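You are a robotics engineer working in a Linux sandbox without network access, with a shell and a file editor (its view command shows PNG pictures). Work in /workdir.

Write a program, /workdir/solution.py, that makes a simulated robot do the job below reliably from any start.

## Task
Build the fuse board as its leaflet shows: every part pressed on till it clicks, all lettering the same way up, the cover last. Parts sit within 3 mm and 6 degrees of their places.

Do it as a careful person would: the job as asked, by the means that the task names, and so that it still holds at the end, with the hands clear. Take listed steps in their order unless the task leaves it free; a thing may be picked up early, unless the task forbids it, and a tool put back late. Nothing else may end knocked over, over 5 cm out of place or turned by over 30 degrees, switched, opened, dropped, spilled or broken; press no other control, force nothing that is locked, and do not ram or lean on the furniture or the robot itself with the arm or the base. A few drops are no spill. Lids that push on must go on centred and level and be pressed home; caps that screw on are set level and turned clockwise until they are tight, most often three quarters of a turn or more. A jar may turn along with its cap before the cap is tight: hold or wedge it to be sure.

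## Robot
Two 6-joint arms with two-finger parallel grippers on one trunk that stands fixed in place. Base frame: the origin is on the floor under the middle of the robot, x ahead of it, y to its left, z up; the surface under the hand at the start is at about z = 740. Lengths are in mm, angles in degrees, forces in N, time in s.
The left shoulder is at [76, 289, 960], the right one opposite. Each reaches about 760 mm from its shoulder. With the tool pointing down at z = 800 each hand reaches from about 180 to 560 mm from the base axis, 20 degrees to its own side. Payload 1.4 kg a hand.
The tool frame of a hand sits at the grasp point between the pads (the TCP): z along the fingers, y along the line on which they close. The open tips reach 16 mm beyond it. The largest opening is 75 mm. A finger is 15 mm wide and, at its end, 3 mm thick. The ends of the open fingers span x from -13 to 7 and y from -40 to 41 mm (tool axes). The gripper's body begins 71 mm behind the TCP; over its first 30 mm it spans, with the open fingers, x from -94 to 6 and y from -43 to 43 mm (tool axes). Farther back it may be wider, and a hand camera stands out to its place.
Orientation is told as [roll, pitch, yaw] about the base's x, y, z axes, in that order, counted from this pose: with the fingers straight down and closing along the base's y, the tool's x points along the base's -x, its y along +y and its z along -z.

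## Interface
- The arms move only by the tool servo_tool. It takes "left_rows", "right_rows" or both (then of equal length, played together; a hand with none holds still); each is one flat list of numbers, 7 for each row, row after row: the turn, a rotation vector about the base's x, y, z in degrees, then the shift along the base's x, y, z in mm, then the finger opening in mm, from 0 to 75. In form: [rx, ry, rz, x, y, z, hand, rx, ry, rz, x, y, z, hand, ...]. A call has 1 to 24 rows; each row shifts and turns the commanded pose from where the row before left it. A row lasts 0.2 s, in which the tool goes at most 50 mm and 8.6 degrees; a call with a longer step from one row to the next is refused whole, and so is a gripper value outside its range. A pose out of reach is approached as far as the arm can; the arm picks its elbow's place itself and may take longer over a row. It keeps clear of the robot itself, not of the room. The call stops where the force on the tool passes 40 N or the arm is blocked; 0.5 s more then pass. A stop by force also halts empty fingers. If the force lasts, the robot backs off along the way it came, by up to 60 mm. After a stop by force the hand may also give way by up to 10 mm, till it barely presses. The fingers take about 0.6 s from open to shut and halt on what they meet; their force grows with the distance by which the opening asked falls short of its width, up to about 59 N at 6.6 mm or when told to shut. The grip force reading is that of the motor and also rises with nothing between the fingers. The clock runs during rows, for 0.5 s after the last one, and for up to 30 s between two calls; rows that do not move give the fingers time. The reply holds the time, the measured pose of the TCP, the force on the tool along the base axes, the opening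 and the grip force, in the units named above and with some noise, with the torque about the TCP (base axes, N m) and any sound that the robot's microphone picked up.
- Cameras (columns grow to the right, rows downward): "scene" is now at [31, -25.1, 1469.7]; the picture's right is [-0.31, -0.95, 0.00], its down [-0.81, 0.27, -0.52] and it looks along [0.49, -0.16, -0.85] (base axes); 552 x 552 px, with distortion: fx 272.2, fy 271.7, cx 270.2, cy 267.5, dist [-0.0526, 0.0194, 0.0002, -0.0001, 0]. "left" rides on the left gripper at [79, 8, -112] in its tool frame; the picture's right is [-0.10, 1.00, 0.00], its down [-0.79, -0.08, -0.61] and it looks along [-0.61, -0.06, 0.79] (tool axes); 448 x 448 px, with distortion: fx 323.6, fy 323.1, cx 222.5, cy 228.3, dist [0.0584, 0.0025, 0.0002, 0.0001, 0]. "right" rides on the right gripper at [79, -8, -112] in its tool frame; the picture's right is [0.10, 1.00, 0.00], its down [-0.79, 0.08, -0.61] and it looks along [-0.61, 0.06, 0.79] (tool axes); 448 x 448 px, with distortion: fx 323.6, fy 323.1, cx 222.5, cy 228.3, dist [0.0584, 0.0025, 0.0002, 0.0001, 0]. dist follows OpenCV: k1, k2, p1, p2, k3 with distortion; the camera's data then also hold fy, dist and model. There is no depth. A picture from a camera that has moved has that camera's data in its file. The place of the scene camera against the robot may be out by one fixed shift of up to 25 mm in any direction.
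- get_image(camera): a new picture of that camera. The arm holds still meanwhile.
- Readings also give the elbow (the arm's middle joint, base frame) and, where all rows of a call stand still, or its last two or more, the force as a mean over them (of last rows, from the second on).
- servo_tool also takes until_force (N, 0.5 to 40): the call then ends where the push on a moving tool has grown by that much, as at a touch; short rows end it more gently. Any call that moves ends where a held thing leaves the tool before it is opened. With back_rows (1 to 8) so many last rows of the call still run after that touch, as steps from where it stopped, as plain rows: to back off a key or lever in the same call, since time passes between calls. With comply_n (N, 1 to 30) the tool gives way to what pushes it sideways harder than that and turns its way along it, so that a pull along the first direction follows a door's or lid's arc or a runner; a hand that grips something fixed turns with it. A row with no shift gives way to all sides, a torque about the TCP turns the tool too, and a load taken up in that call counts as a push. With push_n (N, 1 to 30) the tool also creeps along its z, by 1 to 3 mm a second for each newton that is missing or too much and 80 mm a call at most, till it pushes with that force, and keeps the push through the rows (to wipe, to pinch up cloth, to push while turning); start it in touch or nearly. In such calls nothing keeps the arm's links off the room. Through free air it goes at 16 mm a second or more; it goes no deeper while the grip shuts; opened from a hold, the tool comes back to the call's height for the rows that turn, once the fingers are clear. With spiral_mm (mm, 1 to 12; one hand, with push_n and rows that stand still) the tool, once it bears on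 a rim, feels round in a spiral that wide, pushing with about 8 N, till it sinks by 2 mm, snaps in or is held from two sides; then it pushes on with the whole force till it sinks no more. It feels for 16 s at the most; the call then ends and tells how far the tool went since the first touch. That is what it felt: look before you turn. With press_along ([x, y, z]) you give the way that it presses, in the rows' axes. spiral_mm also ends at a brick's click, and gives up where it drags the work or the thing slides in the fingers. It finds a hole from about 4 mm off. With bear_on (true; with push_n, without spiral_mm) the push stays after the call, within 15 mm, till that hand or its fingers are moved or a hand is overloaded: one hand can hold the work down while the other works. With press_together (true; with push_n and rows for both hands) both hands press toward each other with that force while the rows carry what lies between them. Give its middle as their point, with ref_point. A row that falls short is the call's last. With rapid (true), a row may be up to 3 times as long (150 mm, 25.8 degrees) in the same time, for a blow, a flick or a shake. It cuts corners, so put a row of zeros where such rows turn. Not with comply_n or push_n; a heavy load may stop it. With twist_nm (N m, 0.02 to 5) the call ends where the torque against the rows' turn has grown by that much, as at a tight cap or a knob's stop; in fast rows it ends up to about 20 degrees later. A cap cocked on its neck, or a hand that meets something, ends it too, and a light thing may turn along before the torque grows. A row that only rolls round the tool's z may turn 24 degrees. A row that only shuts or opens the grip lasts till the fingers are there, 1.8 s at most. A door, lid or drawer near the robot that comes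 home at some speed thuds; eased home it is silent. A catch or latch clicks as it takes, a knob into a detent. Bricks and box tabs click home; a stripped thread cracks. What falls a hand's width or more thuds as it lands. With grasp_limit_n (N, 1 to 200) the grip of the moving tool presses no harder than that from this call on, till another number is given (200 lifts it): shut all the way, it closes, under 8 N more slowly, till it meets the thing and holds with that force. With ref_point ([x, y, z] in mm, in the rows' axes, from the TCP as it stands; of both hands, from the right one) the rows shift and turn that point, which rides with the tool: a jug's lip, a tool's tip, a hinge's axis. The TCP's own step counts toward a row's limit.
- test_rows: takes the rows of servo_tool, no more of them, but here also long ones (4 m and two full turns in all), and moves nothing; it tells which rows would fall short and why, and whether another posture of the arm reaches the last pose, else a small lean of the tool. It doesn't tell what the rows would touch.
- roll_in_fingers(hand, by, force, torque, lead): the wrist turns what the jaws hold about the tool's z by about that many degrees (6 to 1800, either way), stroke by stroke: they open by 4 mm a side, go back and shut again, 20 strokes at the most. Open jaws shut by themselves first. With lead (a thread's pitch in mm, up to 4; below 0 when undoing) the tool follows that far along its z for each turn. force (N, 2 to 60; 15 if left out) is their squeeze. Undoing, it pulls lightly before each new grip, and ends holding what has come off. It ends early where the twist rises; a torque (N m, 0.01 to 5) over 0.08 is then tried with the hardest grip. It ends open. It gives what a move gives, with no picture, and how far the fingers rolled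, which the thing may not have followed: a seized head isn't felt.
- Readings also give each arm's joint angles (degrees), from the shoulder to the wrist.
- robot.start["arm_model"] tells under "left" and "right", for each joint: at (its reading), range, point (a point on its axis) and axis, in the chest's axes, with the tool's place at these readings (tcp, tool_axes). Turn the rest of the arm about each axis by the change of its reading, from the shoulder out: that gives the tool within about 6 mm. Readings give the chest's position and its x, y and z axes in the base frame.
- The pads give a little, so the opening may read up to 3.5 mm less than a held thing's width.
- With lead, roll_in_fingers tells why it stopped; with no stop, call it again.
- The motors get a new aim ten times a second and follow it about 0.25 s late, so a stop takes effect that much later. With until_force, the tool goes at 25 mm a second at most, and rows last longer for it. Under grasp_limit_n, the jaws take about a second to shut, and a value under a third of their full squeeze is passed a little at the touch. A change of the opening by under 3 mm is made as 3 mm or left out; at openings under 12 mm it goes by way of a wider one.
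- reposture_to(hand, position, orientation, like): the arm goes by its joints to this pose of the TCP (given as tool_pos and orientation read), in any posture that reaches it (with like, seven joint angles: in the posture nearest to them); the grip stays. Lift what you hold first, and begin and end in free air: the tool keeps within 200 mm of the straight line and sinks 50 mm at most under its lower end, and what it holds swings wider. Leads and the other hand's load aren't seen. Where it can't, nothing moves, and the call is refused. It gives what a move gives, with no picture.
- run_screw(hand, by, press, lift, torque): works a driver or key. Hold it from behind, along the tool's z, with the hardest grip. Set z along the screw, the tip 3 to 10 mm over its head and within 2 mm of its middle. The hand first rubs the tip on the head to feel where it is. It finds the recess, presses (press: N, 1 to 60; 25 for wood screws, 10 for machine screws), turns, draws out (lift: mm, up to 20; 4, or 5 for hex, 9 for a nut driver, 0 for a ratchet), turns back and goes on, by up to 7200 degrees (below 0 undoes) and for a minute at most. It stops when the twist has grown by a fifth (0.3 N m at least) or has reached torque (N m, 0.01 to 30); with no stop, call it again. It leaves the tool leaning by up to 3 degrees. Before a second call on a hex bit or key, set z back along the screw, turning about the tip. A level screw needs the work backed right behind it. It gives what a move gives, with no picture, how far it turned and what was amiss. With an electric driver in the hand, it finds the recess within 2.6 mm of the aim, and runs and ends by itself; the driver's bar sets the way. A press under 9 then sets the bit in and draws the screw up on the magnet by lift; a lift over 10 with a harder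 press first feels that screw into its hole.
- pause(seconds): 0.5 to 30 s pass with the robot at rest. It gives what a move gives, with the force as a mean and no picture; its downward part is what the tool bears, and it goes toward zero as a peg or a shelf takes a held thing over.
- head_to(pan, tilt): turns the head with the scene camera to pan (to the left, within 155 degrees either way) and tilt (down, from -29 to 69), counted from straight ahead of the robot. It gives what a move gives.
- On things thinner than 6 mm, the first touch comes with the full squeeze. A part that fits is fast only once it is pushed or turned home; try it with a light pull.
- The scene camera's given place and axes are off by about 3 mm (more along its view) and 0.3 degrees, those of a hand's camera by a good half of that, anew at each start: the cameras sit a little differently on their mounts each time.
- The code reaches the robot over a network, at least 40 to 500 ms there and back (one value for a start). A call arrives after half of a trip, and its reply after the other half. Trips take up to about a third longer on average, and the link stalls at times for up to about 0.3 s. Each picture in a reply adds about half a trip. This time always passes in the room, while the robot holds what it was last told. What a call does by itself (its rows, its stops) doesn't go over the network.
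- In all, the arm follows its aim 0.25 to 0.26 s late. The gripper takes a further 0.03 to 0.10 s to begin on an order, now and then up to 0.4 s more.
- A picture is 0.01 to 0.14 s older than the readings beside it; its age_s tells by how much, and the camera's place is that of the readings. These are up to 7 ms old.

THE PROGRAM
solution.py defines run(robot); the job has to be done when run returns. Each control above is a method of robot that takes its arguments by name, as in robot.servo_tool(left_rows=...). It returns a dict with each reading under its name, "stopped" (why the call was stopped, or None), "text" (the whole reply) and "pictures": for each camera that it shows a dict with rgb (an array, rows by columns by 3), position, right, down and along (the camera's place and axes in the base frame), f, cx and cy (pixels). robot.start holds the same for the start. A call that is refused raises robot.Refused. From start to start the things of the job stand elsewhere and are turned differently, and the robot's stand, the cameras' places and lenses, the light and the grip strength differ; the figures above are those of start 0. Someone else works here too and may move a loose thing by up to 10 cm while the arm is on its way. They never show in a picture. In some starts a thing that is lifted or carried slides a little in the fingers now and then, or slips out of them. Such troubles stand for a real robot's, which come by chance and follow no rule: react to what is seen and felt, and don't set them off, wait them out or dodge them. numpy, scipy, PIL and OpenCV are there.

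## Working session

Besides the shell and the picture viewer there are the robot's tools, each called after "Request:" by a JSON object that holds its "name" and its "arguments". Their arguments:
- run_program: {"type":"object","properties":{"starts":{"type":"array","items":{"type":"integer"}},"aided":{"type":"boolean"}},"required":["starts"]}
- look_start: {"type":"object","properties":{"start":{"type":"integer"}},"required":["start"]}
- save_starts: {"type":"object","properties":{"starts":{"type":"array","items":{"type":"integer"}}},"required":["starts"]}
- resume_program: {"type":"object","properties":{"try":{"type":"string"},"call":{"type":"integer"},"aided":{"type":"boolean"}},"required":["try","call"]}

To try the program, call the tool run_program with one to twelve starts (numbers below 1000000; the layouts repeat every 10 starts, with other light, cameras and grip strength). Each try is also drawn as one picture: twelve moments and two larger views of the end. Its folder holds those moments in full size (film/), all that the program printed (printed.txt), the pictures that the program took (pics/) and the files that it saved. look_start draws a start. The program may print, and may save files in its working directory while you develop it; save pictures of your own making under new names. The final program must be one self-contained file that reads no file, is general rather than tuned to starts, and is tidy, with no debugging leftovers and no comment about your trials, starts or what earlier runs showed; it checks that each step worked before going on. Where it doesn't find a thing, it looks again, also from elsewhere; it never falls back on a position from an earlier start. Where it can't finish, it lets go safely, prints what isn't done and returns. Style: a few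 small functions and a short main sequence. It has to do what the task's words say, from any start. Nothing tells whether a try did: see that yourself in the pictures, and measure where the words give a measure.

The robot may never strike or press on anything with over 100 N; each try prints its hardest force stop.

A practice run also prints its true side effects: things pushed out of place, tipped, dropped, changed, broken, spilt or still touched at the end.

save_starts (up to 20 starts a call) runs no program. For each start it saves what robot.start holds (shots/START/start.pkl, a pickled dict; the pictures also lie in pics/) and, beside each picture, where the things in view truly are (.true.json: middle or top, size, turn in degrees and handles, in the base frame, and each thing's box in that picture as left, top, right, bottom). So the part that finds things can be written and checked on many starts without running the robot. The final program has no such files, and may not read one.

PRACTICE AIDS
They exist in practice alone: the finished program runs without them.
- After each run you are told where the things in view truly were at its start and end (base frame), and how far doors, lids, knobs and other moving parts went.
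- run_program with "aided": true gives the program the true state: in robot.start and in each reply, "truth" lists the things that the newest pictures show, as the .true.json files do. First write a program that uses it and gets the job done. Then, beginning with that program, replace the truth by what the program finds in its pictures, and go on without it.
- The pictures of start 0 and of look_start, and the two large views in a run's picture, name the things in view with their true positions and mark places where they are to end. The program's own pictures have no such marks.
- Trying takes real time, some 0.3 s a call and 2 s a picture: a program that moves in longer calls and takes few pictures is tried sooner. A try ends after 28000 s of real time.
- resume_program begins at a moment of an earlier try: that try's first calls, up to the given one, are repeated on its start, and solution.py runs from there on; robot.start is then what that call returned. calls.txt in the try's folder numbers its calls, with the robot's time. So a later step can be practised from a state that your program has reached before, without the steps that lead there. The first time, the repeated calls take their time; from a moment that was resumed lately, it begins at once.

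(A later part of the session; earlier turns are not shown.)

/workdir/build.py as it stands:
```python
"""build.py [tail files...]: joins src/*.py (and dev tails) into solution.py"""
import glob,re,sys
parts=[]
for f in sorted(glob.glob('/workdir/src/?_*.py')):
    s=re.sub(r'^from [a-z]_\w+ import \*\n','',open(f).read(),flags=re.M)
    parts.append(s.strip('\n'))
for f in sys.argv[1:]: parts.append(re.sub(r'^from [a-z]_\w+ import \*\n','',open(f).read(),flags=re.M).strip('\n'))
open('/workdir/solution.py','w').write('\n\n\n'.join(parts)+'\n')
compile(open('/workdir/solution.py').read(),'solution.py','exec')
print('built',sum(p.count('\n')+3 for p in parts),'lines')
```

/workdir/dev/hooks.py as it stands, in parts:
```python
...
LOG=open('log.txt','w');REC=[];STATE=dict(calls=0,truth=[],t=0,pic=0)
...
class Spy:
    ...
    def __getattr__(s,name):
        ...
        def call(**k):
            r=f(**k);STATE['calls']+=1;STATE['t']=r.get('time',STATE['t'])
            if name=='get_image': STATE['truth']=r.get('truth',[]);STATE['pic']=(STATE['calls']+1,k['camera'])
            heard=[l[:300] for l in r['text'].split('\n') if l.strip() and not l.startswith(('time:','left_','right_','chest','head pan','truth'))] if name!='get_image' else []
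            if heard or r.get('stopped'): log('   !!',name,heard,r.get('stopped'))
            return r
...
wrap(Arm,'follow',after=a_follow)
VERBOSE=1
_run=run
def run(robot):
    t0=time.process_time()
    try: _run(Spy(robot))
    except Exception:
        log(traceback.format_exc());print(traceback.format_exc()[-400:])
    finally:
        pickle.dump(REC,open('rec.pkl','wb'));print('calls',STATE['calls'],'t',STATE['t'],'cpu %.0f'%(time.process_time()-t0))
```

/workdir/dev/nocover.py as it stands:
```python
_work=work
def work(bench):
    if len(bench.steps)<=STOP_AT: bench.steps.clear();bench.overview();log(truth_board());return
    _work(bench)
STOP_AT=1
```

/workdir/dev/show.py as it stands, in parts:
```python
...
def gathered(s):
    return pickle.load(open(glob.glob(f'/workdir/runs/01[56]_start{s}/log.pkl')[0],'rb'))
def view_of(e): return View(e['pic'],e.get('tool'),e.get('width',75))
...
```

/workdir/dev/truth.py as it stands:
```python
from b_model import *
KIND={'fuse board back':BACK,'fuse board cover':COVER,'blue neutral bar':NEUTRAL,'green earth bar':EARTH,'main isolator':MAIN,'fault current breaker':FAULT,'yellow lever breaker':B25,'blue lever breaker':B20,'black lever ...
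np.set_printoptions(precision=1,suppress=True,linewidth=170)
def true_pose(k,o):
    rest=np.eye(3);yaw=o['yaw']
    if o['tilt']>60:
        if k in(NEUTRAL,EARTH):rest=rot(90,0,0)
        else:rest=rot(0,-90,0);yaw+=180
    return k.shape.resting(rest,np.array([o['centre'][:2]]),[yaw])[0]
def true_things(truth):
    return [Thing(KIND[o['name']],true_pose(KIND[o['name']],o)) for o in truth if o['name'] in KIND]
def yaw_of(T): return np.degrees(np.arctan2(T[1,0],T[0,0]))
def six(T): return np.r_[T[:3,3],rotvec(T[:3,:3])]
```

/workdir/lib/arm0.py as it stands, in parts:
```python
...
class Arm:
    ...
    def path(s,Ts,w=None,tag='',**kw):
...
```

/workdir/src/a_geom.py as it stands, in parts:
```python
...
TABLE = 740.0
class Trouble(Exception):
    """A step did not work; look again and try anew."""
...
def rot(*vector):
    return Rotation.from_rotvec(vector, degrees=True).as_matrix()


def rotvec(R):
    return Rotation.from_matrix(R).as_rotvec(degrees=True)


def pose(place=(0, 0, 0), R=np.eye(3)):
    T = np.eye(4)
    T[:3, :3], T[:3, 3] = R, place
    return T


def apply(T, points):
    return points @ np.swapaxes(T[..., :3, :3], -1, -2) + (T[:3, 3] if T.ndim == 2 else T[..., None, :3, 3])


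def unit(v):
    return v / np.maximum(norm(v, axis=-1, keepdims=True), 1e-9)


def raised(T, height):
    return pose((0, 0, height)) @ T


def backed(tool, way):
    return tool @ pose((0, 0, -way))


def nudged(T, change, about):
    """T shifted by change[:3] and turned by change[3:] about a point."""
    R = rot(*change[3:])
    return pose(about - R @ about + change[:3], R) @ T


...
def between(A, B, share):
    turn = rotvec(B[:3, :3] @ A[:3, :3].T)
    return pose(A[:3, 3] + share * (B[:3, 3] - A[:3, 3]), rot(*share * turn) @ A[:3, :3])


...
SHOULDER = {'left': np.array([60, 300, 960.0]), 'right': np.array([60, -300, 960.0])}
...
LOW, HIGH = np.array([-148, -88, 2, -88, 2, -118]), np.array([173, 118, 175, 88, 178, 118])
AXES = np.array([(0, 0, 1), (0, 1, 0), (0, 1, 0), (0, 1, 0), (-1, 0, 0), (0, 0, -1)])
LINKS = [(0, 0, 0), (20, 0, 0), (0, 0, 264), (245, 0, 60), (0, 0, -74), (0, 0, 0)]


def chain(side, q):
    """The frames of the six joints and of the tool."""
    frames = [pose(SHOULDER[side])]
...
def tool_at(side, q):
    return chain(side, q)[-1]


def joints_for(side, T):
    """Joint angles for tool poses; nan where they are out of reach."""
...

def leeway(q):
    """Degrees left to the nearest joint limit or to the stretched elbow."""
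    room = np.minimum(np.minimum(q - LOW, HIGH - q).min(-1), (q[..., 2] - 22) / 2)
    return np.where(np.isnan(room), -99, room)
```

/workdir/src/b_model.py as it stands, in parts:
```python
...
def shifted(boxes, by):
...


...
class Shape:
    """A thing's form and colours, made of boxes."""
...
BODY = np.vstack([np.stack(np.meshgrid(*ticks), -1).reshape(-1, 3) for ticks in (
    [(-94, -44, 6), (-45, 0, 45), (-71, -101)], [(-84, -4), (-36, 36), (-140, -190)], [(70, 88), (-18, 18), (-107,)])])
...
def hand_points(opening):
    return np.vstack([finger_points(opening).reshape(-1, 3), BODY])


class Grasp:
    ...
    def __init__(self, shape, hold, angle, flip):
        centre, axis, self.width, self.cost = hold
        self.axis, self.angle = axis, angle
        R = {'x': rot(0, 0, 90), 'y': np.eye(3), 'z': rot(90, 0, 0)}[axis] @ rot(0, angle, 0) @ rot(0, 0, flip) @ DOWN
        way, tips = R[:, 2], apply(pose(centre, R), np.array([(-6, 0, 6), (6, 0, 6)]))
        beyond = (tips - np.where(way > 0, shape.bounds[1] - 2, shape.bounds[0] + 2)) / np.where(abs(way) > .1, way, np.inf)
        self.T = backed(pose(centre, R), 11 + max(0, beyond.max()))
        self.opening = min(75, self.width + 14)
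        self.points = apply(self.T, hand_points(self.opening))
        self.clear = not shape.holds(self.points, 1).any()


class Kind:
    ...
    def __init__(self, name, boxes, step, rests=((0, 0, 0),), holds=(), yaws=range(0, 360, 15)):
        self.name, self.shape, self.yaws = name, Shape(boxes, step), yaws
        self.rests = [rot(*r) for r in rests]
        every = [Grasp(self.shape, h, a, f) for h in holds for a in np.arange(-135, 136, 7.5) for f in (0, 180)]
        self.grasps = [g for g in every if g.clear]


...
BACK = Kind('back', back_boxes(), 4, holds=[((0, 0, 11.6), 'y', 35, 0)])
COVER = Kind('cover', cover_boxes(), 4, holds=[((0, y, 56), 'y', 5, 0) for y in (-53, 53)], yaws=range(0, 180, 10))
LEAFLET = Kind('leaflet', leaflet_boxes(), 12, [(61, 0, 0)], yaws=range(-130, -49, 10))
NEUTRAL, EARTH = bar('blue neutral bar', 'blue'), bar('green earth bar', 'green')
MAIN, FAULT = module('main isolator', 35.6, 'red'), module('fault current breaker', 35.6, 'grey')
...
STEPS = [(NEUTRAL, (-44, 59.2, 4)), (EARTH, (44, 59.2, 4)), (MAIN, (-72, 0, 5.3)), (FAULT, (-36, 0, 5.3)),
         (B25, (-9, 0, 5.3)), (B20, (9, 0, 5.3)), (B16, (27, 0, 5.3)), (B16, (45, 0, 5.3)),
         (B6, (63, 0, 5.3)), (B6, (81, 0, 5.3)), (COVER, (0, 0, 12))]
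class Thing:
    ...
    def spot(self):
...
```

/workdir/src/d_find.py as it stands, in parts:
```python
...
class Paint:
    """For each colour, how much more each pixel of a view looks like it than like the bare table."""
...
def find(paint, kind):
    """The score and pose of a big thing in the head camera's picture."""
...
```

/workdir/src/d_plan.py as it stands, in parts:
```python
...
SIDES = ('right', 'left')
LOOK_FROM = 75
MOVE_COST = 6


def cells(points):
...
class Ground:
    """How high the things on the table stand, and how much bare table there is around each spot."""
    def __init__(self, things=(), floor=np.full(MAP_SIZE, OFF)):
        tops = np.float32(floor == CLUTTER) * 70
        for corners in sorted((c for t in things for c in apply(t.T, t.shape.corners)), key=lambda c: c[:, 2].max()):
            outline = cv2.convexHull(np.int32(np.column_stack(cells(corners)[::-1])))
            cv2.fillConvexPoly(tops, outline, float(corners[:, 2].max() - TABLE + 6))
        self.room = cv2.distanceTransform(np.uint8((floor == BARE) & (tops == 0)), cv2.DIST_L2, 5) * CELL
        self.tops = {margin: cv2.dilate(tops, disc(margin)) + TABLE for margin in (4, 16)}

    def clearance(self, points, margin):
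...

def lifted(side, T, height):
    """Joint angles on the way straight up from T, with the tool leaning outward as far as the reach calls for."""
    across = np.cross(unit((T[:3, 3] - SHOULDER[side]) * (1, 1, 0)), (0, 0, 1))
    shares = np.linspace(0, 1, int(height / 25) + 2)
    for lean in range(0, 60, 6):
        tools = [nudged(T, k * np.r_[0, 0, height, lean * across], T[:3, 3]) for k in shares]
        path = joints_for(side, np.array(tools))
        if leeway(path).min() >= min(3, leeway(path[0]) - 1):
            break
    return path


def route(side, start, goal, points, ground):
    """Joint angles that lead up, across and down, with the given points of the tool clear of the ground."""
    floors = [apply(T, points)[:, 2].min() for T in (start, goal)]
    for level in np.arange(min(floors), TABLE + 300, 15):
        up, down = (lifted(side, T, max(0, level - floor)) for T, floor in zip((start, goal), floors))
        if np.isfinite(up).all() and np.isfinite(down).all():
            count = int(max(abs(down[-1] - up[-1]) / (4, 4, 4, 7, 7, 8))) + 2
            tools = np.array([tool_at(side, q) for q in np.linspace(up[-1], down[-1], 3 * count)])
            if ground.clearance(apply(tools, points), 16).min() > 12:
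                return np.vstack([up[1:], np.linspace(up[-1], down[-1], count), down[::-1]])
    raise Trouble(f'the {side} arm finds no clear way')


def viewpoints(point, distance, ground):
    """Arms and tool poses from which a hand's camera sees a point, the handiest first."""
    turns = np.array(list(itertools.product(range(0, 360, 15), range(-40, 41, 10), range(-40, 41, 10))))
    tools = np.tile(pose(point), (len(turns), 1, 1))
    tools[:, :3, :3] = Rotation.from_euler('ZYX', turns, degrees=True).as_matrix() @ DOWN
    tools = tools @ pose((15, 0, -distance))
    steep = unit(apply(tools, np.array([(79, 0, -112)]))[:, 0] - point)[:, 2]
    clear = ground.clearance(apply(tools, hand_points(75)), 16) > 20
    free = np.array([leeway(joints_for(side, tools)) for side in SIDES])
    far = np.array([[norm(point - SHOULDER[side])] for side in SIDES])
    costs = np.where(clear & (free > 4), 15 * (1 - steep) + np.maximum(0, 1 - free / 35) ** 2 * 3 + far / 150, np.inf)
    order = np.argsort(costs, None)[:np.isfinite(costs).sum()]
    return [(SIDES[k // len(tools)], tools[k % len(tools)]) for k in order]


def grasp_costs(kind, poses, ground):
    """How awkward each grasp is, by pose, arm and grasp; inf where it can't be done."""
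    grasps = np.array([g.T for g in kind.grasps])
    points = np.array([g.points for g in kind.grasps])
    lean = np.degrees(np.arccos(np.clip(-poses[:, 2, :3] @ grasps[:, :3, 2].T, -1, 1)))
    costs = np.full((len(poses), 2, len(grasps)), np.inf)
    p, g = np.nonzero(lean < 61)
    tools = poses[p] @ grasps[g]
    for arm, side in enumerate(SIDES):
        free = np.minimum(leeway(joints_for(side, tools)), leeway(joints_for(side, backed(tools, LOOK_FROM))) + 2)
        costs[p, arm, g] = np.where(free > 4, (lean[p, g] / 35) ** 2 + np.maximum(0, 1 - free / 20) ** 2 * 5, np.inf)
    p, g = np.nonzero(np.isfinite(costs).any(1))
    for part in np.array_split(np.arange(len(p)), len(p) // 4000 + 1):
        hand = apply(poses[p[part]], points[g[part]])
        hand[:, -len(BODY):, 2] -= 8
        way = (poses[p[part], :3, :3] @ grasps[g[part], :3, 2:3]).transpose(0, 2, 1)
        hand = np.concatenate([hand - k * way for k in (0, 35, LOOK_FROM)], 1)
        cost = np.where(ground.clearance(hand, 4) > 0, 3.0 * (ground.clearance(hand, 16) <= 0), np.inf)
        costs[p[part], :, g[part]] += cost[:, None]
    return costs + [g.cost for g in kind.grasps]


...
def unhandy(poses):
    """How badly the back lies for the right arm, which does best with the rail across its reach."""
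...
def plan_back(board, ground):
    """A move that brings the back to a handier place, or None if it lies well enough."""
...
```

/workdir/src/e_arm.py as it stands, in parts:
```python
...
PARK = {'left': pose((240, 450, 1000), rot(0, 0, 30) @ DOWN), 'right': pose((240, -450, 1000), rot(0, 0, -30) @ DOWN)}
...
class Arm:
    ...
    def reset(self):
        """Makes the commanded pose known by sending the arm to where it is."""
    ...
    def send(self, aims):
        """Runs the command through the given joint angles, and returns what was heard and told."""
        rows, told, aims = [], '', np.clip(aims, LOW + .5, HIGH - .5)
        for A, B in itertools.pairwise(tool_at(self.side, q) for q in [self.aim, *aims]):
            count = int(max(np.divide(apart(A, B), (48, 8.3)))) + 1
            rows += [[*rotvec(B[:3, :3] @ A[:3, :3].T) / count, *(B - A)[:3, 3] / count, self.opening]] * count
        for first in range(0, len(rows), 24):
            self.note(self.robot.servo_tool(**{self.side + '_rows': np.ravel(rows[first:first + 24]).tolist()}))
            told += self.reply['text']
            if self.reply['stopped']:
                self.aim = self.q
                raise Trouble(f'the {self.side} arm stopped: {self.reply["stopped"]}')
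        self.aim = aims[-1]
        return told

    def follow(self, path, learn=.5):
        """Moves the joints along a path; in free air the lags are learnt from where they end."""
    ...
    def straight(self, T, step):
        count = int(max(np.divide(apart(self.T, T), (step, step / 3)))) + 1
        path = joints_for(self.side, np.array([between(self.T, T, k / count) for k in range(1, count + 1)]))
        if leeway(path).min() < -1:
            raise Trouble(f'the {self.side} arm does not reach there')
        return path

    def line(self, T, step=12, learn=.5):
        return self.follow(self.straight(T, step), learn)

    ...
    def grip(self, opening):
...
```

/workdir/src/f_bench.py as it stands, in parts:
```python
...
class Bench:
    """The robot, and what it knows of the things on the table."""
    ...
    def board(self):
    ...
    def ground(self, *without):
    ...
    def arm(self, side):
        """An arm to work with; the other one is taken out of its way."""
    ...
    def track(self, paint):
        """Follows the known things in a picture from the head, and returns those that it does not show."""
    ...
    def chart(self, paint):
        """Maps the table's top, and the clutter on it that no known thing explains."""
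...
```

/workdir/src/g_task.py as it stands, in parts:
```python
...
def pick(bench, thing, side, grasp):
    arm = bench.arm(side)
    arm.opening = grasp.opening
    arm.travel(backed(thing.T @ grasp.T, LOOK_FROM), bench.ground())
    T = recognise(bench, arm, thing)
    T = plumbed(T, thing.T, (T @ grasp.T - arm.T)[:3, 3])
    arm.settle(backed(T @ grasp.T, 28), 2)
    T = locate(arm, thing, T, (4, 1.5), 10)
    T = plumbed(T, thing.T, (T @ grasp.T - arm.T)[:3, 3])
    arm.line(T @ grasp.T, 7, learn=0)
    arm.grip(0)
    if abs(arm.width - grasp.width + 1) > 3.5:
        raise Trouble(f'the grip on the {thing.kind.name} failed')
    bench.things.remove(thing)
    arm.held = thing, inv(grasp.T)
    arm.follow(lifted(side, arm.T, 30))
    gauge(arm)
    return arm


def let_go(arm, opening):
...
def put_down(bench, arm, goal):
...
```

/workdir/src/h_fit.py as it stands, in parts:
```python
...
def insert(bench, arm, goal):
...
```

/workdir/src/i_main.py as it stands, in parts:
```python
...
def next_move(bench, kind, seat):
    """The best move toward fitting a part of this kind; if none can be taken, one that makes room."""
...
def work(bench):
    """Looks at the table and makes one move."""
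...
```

```bash
cd /workdir/dev; cat > selfc3.py <<'E'
from selfc import *
from scipy.optimize import minimize
def Ts(L): return np.array([tool_at(s,q) for s,q in L]),np.array([SHOULDER[s] for s,q in L]),np.array([q for s,q in L])
TG,SG,QG=Ts(good);TB,SB,QB=Ts(bad)
near=(apply(TG,BODY)[...,0].min(1)<260);TG,SG=TG[near],SG[near]
def gap(p,T,S):
    PTS=np.array([(p[10],0,p[11]),(-44,0,p[12]),(p[13],p[14],p[15]),(p[13],-p[14],p[15]),(p[16],p[17],p[18]),(p[16],-p[17],p[18]),(-44,0,p[20])])
    P=apply(T,PTS);r=np.array([p[0],p[1],p[2],p[2],p[3],p[3],p[21]])
    d=np.stack([P[...,0]-p[4],P[...,2]-p[5],abs(P[...,1])-p[19]],-1);plate=norm(d.clip(0),axis=-1)+np.minimum(d.max(-1),0)-r
    col=norm(P[...,:2]-S[:,None,:2]-(p[8],0),axis=-1)-r-p[6]
    pole=norm(P[...,:2]-(p[9],0),axis=-1)-r-p[7]
    return np.stack([plate.min(1),col.min(1),pole.min(1)],1)
def loss(p):
    return np.logaddexp(0,-gap(p,TG,SG).min(1)/2).sum()+4*np.logaddexp(0,gap(p,TB,SB).min(1)/2).sum()+.002*((p-p0)**2).sum()
p0=np.array([30,45,30,20,160,830,50,50,0,0.,79,-112,-166,-60,30,-90,-10,35,-10,420,-90,50]);p=minimize(loss,p0,method='BFGS').x
g,b=gap(p,TG,SG),gap(p,TB,SB)
print(p,loss(p),'good<0',(g.min(1)<0).sum(),(g.min(1)<-10).sum(),'bad>0',(b.min(1)>0).sum(),'>5',(b.min(1)>5).sum(),'>10',(b.min(1)>10).sum(),np.bincount(b.argmin(1)))
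for k in np.argsort(-b.min(1))[:5]: print(bad[k][0][0],QB[k],b[k],TB[k][:3,3])
for k in np.argsort(g.min(1))[:5]: print('good',g[k],TG[k][:3,3],apply(TG[k],np.array([79.,0,-112])))
E
python3 selfc3.py
```

```text
[  21.   45.   27.   45.  162.  853.   51.   58.   -0.  -28.   85. -120. -170.  -73.   47.  -61.  -13.   24.  -37.  426.  -87.   54.] 698.4882803227682 good<0 100 17 bad>0 22 >5 5 >10 4 [160  17   1]
l [-48.  53. 150. -65.  47.  91.] [ 33. 144. 411.] [370. 431. 748.]
l [-41.  64. 148. -59.  17. 111.] [ 14. 117. 365.] [346. 321. 769.]
r [ 42.  11. 125.  61.  82. -47.] [ 13.  93. 146.] [ 203. -182.  861.]
l [-64.  16. 123.  61.  75.  34.] [ 10. 100. 397.] [201. 439. 866.]
l [  39.  -19.  143.   68.   99. -102.] [ 40.   6. 186.] [206. 267. 895.]
good [106. -39. 266.] [ 202. -379.  979.] [  85. -332. 1033.]
good [122. -35. 246.] [228. 307. 975.] [ 105.  300. 1034.]
good [111. -33. 272.] [ 202. -383.  982.] [  87. -337. 1041.]
good [127. -32. 249.] [229. 313. 978.] [ 108.  302. 1041.]
good [131. -28. 253.] [231. 318. 981.] [ 112.  305. 1047.]
```

```bash
cd /workdir; python3 - <<'E'
s=open('src/a_geom.py').read()
old=s[s.index("def leeway"):]
new='''def leeway(side, T):
    """Roughly the degrees left to a joint's limit, to the stretched elbow or to the robot's own stand."""
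    q, balls = joints_for(side, T), apply(T, HAND_BALLS[:, :3])
    balls[..., 1] = abs(balls[..., 1])
    stand = np.minimum(norm(np.maximum(0, balls - STAND_CORNER), axis=-1), norm(balls[..., :2] - (60, 300), axis=-1) - 45)
    room = np.min([(q - LOW).min(-1), (HIGH - q).min(-1), (q[..., 2] - 22) / 2, (stand - HAND_BALLS[:, 3]).min(-1) / 4], 0)
    return np.where(np.isnan(room), -99, room)
'''
s=s.replace(old,new)
s=s.replace('''(0, 0, -74), (0, 0, 0)]
''','''(0, 0, -74), (0, 0, 0)]
STAND_CORNER = (162, 440, 853)
HAND_BALLS = np.array([(85, 0, -120, 21), (-44, 0, -170, 45), (-44, 0, -87, 54), (-73, 47, -61, 27), (-73, -47, -61, 27),
                       (-13, 24, -37, 45), (-13, -24, -37, 45)], float)
''')
open('src/a_geom.py','w').write(s)

s=open('src/d_plan.py').read()
old=s[s.index("def lifted"):s.index("def viewpoints")]
new='''def lifted(side, T, height):
    """Tool poses on the way straight up from T, leaning outward as far as the reach calls for."""
    across = np.cross(unit((T[:3, 3] - SHOULDER[side]) * (1, 1, 0)), (0, 0, 1))
    shares = np.linspace(0, 1, int(height / 25) + 2)
    ways = np.array([[nudged(T, k * np.r_[0, 0, height, lean * across], T[:3, 3]) for k in shares] for lean in range(0, 60, 6)])
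    return ways[np.minimum(leeway(side, ways).min(1), min(3, leeway(side, T) - 1)).argmax()]


def route(side, start, goal, points, ground):
    """Joint angles that lead up, across and down, with the given points of the tool clear of the ground."""
    floors = [apply(T, points)[:, 2].min() for T in (start, goal)]
    least = min(2, leeway(side, start) - 1, leeway(side, goal) - 1)
    for level, bow in itertools.product(np.arange(min(floors), TABLE + 300, 15), (0, 1)):
        up, down = (joints_for(side, lifted(side, T, max(0, level - floor))) for T, floor in zip((start, goal), floors))
        if np.isfinite(up).all() and np.isfinite(down).all():
            shares = np.linspace(0, 1, 3 * int(max(abs(down[-1] - up[-1]) / (4, 4, 4, 7, 7, 8))) + 4)[:, None]
            across = up[-1] + shares * (down[-1] - up[-1]) + bow * np.sin(np.pi * shares) * OUTWARD
            tools = np.array([tool_at(side, q) for q in across])
            if ground.clearance(apply(tools, points), 16).min() > 12 and leeway(side, tools).min() > least:
                return np.vstack([up[1:], across[::3], down[::-1]])
    raise Trouble(f'the {side} arm finds no clear way')


'''
s=s.replace(old,new)
s=s.replace("MOVE_COST = 6\n","MOVE_COST = 6\nOUTWARD = np.array([0, 12, -20, 8, 0, 0])\n")
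s=s.replace("leeway(joints_for(side, tools)) for side","leeway(side, tools) for side")
s=s.replace("np.minimum(leeway(joints_for(side, tools)), leeway(joints_for(side, backed(tools, LOOK_FROM))) + 2)","np.minimum(leeway(side, tools), leeway(side, backed(tools, LOOK_FROM)) + 1)")
open('src/d_plan.py','w').write(s)

s=open('src/e_arm.py').read()
old=s[s.index("        path = joints_for(self.side, np.array([between"):s.index("    def line(")]
new='''        path = joints_for(self.side, np.array([between(self.T, T, k / count) for k in range(1, count + 1)]))
        if not ((LOW < path) & (path < HIGH)).all():
            raise Trouble(f'the {self.side} arm does not reach there')
        return path

'''
s=s.replace(old,new)
s=s.replace('''                raise Trouble(f'the {self.side} arm stopped: {self.reply["stopped"]}')
''','''                raise Trouble(f'the {self.side} arm stopped: {self.reply["stopped"]}')
            if 'out of reach' in told:
                self.reset()
                raise Trouble(f'the {self.side} arm fell short')
''')
open('src/e_arm.py','w').write(s)

s=open('src/g_task.py').read()
s=s.replace('''    arm.line(T @ grasp.T, 7, learn=0)
    arm.grip(0)
''','''    arm.line(T @ grasp.T, 7, learn=0)
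    miss = inv(arm.T) @ T @ grasp.T
    arm.grip(0)
''')
s=s.replace("    arm.held = thing, inv(grasp.T)\n    arm.follow(lifted(side, arm.T, 30))","    arm.held = thing, pose(miss[:3, 3] * (1, 0, 1), rot(0, rotvec(miss[:3, :3])[1], 0)) @ inv(grasp.T)\n    arm.follow(joints_for(side, lifted(side, arm.T, 30)))")
open('src/g_task.py','w').write(s)
s=open('dev/hooks.py').read()
s=s.replace("'chest','head pan','truth')","'chest','head pan','truth','left joints allow','right joints allow')")
open('dev/hooks.py','w').write(s)
E
cat > tplan.py <<'E'
import sys;sys.path[:0]=['/workdir/src','/workdir/dev']
import time
from i_main import *
from show import gathered,view_of,true_things,yaw_of,pickle
shifts=pickle.load(open('/workdir/dev/shifts.pkl','rb'))
def bench_of(s):
    e=gathered(s)[0];b=Bench.__new__(Bench);b.things=true_things(e['truth']);b.back=BACK
    v=view_of(e);v.T[:3,3]+=shifts[s];P=Paint(v)
    if not any(t.kind is LEAFLET for t in b.things): b.things.append(Thing(LEAFLET,find(P,LEAFLET)[1]))
    b.track(P);b.chart(P);return b
def check(b,m):
    g=m.grasp;U=backed(m.thing.T@g.T,75);n=''
    try:
        route(m.side,PARK[m.side],U,hand_points(g.opening),b.ground())
        if not m.final: route(m.side,lifted(m.side,m.thing.T@g.T,30)[-1],raised(m.goal@g.T,25),np.vstack([hand_points(0),apply(inv(g.T),m.thing.shape.rim)]),b.ground(m.thing))
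    except Trouble as e: n=' NOROUTE'
    return n
if __name__=='__main__':
  for s in map(int,sys.argv[1:]):
    b=bench_of(20+s);board=b.board
    m=plan_back(board,b.ground(board))
    print('== layout',s,len(b.things),'unhandy %.1f'%unhandy(board.T),(m.goal[:2,3].round(),round(yaw_of(m.goal)),'%.1f'%unhandy(m.goal),check(b,m)) if m else '')
    if m: board.T=m.goal
    for kind,seat in STEPS:
        line='';t0=time.time()
        for n in range(6):
            try: m=next_move(b,kind,seat)
            except Trouble as e: line+=' NONE';break
            g=m.grasp;t=m.thing;lean=lambda T:np.degrees(np.arccos(-(T@g.T)[2,2].clip(-1,1)))
            if n==0:line='%s %.1f:'%(t.spot.round(),m.cost)
            line+=' [%s%s %s%+.0f %.0f/%.0f%s%s]'%('' if t.kind is kind else t.kind.name[:5]+' ',m.side[0],g.axis,g.angle,lean(t.T),lean(m.goal),'' if m.final else ' to %d,%d'%tuple(m.goal[:2,3]),check(b,m))
            t.T=m.goal
            if m.final:break
        b.things.remove(t if t.kind is kind and t in b.things else [t for t in b.things if t.kind is kind][0]);board.shape=Shape(board.shape.boxes+shifted(kind.shape.boxes,seat),30)
        if n>1 or 'NO' in line or kind is COVER and n: print('  %-8s'%kind.name[:8],line,'%.1fs'%(time.time()-t0))
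E
python3 tplan.py 0 1 2 3 4 > /tmp/a.txt 2>&1 & python3 tplan.py 5 6 7 8 9 > /tmp/b.txt 2>&1; wait; cat /tmp/a.txt /tmp/b.txt
```

```text
== layout 0 13 unhandy 28.3 (array([ 443., -124.]), 118, '0.2', '')
  blue neu [ 353. -258.] 17.6: [r x+90 0/0 to 323,-240] [l x+38 52/38 to 318,144] [r y+0 0/0] 2.8s
  main iso  NONE 4.8s
  fault cu  NONE 0.0s
== layout 1 13 unhandy 2.4 
  blue neu [ 496. -413.] 18.3: [r x+90 0/0 to 493,-369] [r x+45 45/45 to 316,-257] [r y+8 8/8] 2.8s
  green ea [554. 128.] 18.2: [l x+105 15/15 to 326,-83] [r x+38 52/38 to 326,-218] [r y+0 0/0] 2.7s
  main iso [ 630. -571.] 31.8: [r z+52 38/38 to 559,-580] [r y+60 30/60 to 312,-126] [r y+8 8/8] 4.1s
== layout 2 13 unhandy 8.8 (array([ 497., -148.]), -78, '2.7', '')
  green ea [ 364. -175.] 19.8: [r x+82 8/8 to 373,-269] [r x+45 45/45 to 329,-236] [r x-15 15/15] 2.6s
  main iso [ 662. -381.] 23.8: [r z+60 30/30 to 557,-499] [r y+52 37/53 to 334,-236] [r y+8 8/8] 4.3s
  fault cu [ 545. -331.] 17.4: [r y+105 15/15 to 361,-263] [r y+45 45/45 to 340,-226] [r y+8 8/8] 4.1s
== layout 3 13 unhandy 23.8 (array([ 453., -175.]), 101, '0.4', '')
  blue neu [ 272. -144.] 19.0: [r x+105 15/15 to 285,-202] [r x+52 37/53 to 305,-38] [r y+0 0/0] 2.4s
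  main iso [ 512. -533.] 19.3: [r y+105 15/15 to 290,-260] [r y+60 30/60 to 308,-27] [r y+0 0/0] 3.9s
== layout 4 13 unhandy 10.8 (array([ 368., -134.]), -74, '4.2', '')
  blue neu  NONE 0.0s
  green ea [ 487. -299.] 20.1: [r x+75 15/15 to 563,-477] [r x+38 52/38 to 456,-304] [r y+0 0/0] 2.4s
  main iso [ 483. -407.] 15.4: [r y+90 0/0 to 516,-417] [r y+45 45/45 to 478,-401] [r y+0 0/0] 3.5s
  fault cu [ 521. -143.] 17.0: [r y+105 15/15 to 530,-386] [r y+52 37/53 to 476,-415] [r y+0 0/0] 3.5s
== layout 5 13 unhandy 8.6 (array([ 442., -147.]), 115, '0.1', '')
  blue neu [281.  12.] 23.2: [r x+90 0/0 to 543,-296] [r x+45 45/45 to 550,-320] [r y+8 8/8] 2.4s
  green ea [ 255. -134.] 21.5: [r x+105 15/15 to 498,-330] [r x+45 45/45 to 484,-420] [r y+0 0/0] 2.4s
  fault cu [ 268. -255.] 22.5: [r y+75 15/15 to 570,-420] [r y+38 52/38 to 493,-405] [r y+0 0/0] 3.9s
== layout 6 13 unhandy 7.5 (array([ 501., -145.]), -76, '2.9', '')
  blue neu [ 309. -216.] 19.9: [r x+90 0/0 to 333,-158] [r x+38 52/38 to 341,-184] [r x-15 15/15] 2.7s
  main iso [ 617. -489.] 24.2: [r z+105 15/15 to 348,-243] [r y+45 45/45 to 341,-167] [r y+8 8/8] 4.2s
== layout 7 13 unhandy 44.7 (array([ 476., -165.]), -78, '0.9', '')
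  blue neu [ 333. -211.] 18.3: [r x+98 8/8 to 321,-212] [l x+38 52/38 to 321,124] [r y+8 8/8] 2.7s
  fault cu [ 572. -323.] 18.7: [r y+105 15/15 to 328,-240] [r y+52 37/53 to 320,-31] [r y+0 0/0] 3.9s
== layout 8 13 unhandy 4.0 
  green ea [ 272. -204.] 26.8: [r x+98 8/8 to 260,-232] [r x+52 37/52 to 507,-426] [r y+0 0/0] 2.4s
  main iso [ 546. -509.] 19.6: [r y+105 15/15 to 488,-518] [r y+52 37/53 to 478,-506] [r y+8 8/8] 3.7s
== layout 9 13 unhandy 50.2 (array([ 529., -210.]), 111, '4.5', '')
  blue neu [337. -33.] 15.6: [l x+90 0/0 to 348,13] [r x+52 37/52 to 373,16] [r y+0 0/0] 2.7s
  green ea [ 327. -212.] 16.0: [r x+82 8/8 to 368,-23] [r x+45 45/45 to 362,-197] [r y+0 0/0] 2.8s
  fault cu [ 550. -450.] 19.2: [r y+105 15/15 to 349,-250] [r y+45 45/45 to 354,-219] [r y+8 8/8] 4.3s
```

```bash
cd /workdir; cat > /tmp/d.py <<'E'
import sys;sys.path.insert(0,'/workdir')
from tplan import *
ims=[]
for s,kind in((24,NEUTRAL),(20,MAIN),(20,FAULT)):
    b=bench_of(s);t=[t for t in b.things if t.kind is kind][0];G=b.ground(t)
    print(s,t.spot,yaw_of(t.T))
    for name,g in(('all',G),('empty',Ground()),('nofloor',Ground([o for o in b.things if o is not t]))):
        c=grasp_costs(kind,t.T[None],g)[0]
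        print(' ',name,[(SIDES[a][0],kind.grasps[k].axis,float(kind.grasps[k].angle),round(float(c[a,k]),1)) for a,k in zip(*np.unravel_index(np.argsort(c,None)[:7],c.shape)) if np.isfinite(c[a,k])])
    im=np.dstack([b.floor*90,b.floor*90,(G.tops[4]-740).clip(0,85)*3]).astype(np.uint8)
    for p in apply(t.T,t.shape.rim): im[cells(p)]=(0,255,0)
    ims.append(cv2.resize(im[80:260,80:330][::-1,::-1],None,fx=3,fy=3,interpolation=0))
cv2.imwrite('/workdir/m.png',np.hstack(ims[:2]))
E
python3 /tmp/d.py
```

```text
24 [230.  21.] -180.0
  all []
  empty []
  nofloor []
20 [ 591. -481.] 65.0
  all []
  empty [('r', 'z', 120.0, 2.7), ('r', 'z', 127.5, 3.1), ('r', 'z', 135.0, 3.7)]
  nofloor []
20 [ 592.7 -364.7] -84.00000000000003
  all []
  empty [('r', 'z', 60.0, 2.7), ('r', 'z', 52.5, 3.1), ('r', 'z', 45.0, 3.7), ('r', 'z', 37.5, 4.3)]
  nofloor []
```

View /workdir/m.png

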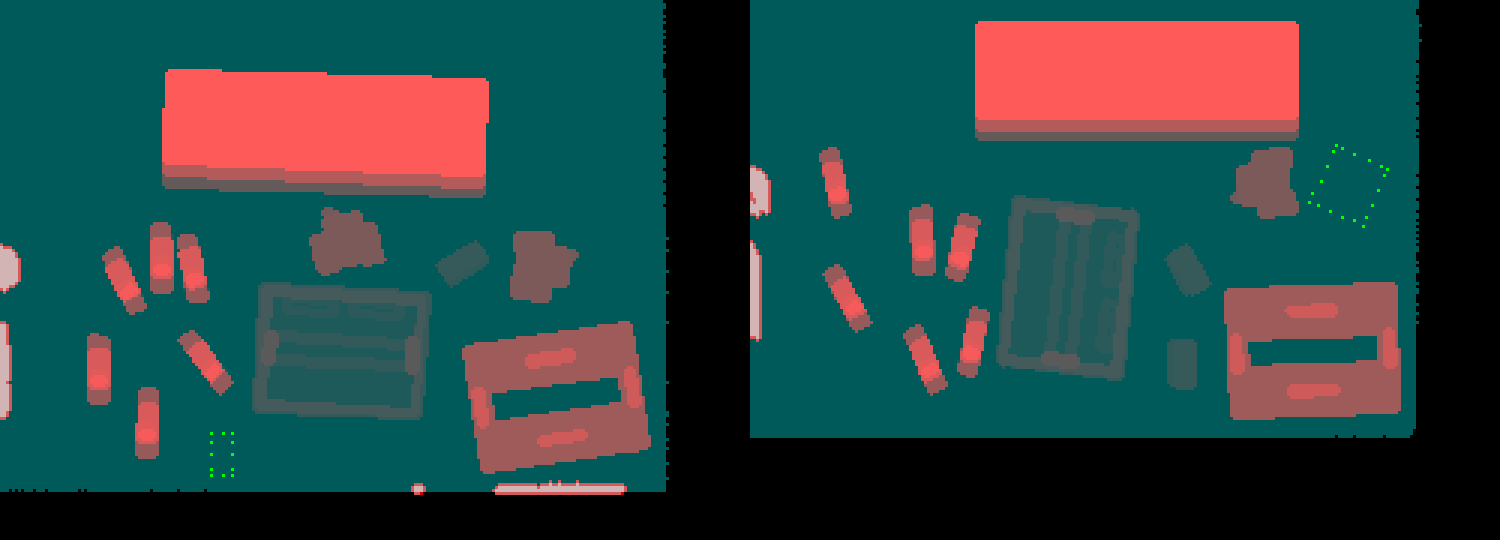

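```bash
cd /workdir; python3 - <<'E'
s=open('src/b_model.py').read()
s=s.replace("'z': rot(90, 0, 0)}[axis]","'z': rot(-90, 0, 0)}[axis]").replace("np.arange(-135, 136, 7.5)","np.arange(-150, 151, 7.5)")
open('src/b_model.py','w').write(s)
s=open('src/d_plan.py').read()
s=s.replace("for margin in (4, 16)}","for margin in (0, 4, 16)}")
s=s.replace("cost = np.where(ground.clearance(hand, 4) > 0, 3.0 * (ground.clearance(hand, 16) <= 0), np.inf)","cost = np.select([ground.clearance(hand, margin) > 0 for margin in (16, 4, 0)], (0, 3, 9), np.inf)")
open('src/d_plan.py','w').write(s)
E
python3 /tmp/d.py; python3 tplan.py 0 4
```

```text
24 [230.  21.] -180.0
  all [('l', 'z', -22.5, 5.4), ('r', 'z', -22.5, 5.4), ('l', 'z', -15.0, 12.3), ('r', 'z', -15.0, 12.3)]
  empty [('l', 'z', -22.5, 2.4), ('r', 'z', -22.5, 2.4), ('l', 'z', -30.0, 2.6), ('l', 'z', -15.0, 3.3), ('r', 'z', -15.0, 3.3), ('r', 'z', -30.0, 4.0)]
  nofloor [('l', 'z', -22.5, 5.4), ('r', 'z', -22.5, 5.4), ('l', 'z', -15.0, 12.3), ('r', 'z', -15.0, 12.3)]
20 [ 591. -481.] 65.0
  all [('r', 'z', 60.0, 11.7)]
  empty [('r', 'z', 60.0, 2.7), ('r', 'z', 52.5, 3.1), ('r', 'z', 45.0, 3.7), ('r', 'z', 37.5, 4.2)]
  nofloor [('r', 'z', 60.0, 11.7)]
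20 [ 592.7 -364.7] -84.00000000000003
  all [('r', 'z', 120.0, 11.7)]
  empty [('r', 'z', 120.0, 2.7), ('r', 'z', 127.5, 3.1), ('r', 'z', 135.0, 3.7), ('r', 'z', 142.5, 4.2)]
  nofloor [('r', 'z', 120.0, 11.7)]
== layout 0 13 unhandy 28.3 (array([ 443., -124.]), 118, '0.2', '')
  blue neu [ 353. -258.] 17.6: [r x+90 0/0 to 323,-240] [l x+38 52/38 to 318,144] [r y+0 0/0] 3.7s
  main iso [ 591. -481.] 32.7: [r z+60 30/30 to 557,-446] [r y+52 37/53 to 538,-265] [r y+8 8/8] 5.4s
  fault cu [ 593. -365.] 30.8: [r z+120 30/30 to 583,-386] [r y+45 45/45 to 534,-379] [r y+8 8/8] 4.3s
== layout 4 13 unhandy 10.8 (array([ 368., -134.]), -74, '4.2', '')
  blue neu [230.  21.] 34.2: [r z-22 23/23 to 265,-271] [l x+38 52/38 to 469,-36] [r y+0 0/0] 2.9s
  green ea [ 487. -299.] 20.1: [r x+75 15/15 to 563,-477] [r x+38 52/38 to 456,-304] [r y+0 0/0] 3.0s
  main iso [ 483. -407.] 15.4: [r y+90 0/0 to 516,-417] [r y+45 45/45 to 478,-401] [r y+0 0/0] 4.0s
  fault cu [ 521. -143.] 17.0: [r y+105 15/15 to 530,-386] [r y+52 37/53 to 476,-415] [r y+0 0/0] 4.1s
```

```bash
cd /workdir; python3 - <<'E'
s=open('src/i_main.py').read()
old=s[s.index("def run(robot)"):]
new='''def recover(bench):
    """Puts what is still held back where it came from, and frees the hands."""
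    for arm in bench.arms.values():
        if arm.held and arm.width > 2:
            put_down(bench, arm, arm.held[0].T)
        elif arm.opening == 0:
            let_go(arm, arm.width + 14)


def run(robot):
    bench, troubles = Bench(robot), 0
    while bench.steps and troubles < 8:
        try:
            recover(bench)
            work(bench)
        except Trouble as trouble:
            print(trouble)
            troubles += 1
'''
s=s.replace(old,new)
open('src/i_main.py','w').write(s)
s=open('dev/hooks.py').read()
s=s.replace("VERBOSE=1\n","VERBOSE=1\ndef print(*a,_p=print,**k):\n    if 'file' not in k: _p('%3d %4.0f TROUBLE'%(STATE['calls'],STATE['t']),*a,file=LOG,flush=True)\n    _p(*a,**k)\n")
open('dev/hooks.py','w').write(s)
E
sed -i 's/STOP_AT=1/STOP_AT=7/' dev/nocover.py; python3 build.py dev/truth.py dev/hooks.py dev/nocover.py
```

```text
built 1313 lines
```

Request:
{"name": "run_program", "arguments": {"starts": [28], "aided": true}}

```text
start 28: the program ran to its end; ended at 1018 s after 597 calls; force stops 0; side effects: wf earth is still touched; picture: runs/021_start28/film.png
truly, at the start (base frame, mm): fuse board back middle [409.0, -131.0, 752.0], turned -85.0 degrees; blue neutral bar middle [544.0, -35.0, 746.0], turned -70.0 degrees; green earth bar middle [272.0, -206.0, 746.0], turned -108.0 degrees; main isolator middle [539.0, -502.0, 758.0], turned -68.0 degrees; fault current breaker middle [501.0, -314.0, 758.0], turned 124.0 degrees; yellow lever breaker middle [269.0, 92.0, 778.0], turned -104.0 degrees; blue lever breaker middle [425.0, 80.0, 778.0], turned -73.0 degrees; black lever breaker middle [527.0, 45.0, 778.0], turned -80.0 degrees; black lever breaker middle [419.0, 22.0, 778.0], turned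 -93.0 degrees; green lever breaker middle [472.0, 156.0, 778.0], turned -63.0 degrees; green lever breaker middle [375.0, 162.0, 778.0], turned -98.0 degrees; fuse board cover middle [329.0, -420.0, 771.0], turned -101.0 degrees; screw foot middle [355.0, 410.0, 766.0], turned -90.0 degrees; screw foot middle [355.0, 330.0, 766.0], turned -90.0 degrees; screw foot middle [435.0, 410.0, 766.0], turned -90.0 degrees; thick pine block middle [395.0, 370.0, 753.0], turned -90.0 degrees
truly, at the end (base frame, mm): fuse board back middle [425.0, -129.0, 752.0], turned -87.0 degrees; blue neutral bar middle [482.0, -80.0, 757.0], turned -86.0 degrees; green earth bar middle [485.0, -168.0, 772.0], turned -86.0 degrees; fault current breaker middle [501.0, -314.0, 758.0], turned 124.0 degrees; yellow lever breaker middle [269.0, 92.0, 778.0], turned -104.0 degrees; blue lever breaker middle [425.0, 80.0, 778.0], turned -73.0 degrees; black lever breaker middle [527.0, 45.0, 778.0], turned -80.0 degrees; black lever breaker middle [419.0, 22.0, 778.0], turned -93.0 degrees; green lever breaker middle [472.0, 156.0, 778.0], turned -63.0 degrees; green lever breaker middle [375.0, 162.0, 778.0], turned -98.0 degrees; fuse board cover middle [329.0, -420.0, 771.0], turned -101.0 degrees; screw foot middle [355.0, 410.0, 766.0], turned -90.0 degrees; fuse board leaflet middle [734.0, -85.0, 873.0], turned -100.0 degrees; screw foot middle [355.0, 330.0, 766.0], turned -90.0 degrees; screw foot middle [435.0, 410.0, 766.0], turned -90.0 degrees; thick pine block middle [395.0, 370.0, 753.0], turned -90.0 degrees
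the blue neutral bar is not where it should be
the blue neutral bar does not click
the right arm stopped: stopped in row 7 (right hand): the arm was blocked; the commanded pose is now the measured one
the grip on the green earth bar failed
the green earth bar is not as expected
the right arm stopped: stopped in row 7 (right hand): the arm was blocked; the commanded pose is now the measured one
the green earth bar does not click
the green earth bar does not click
calls 597 t 1018.2 cpu 64
```

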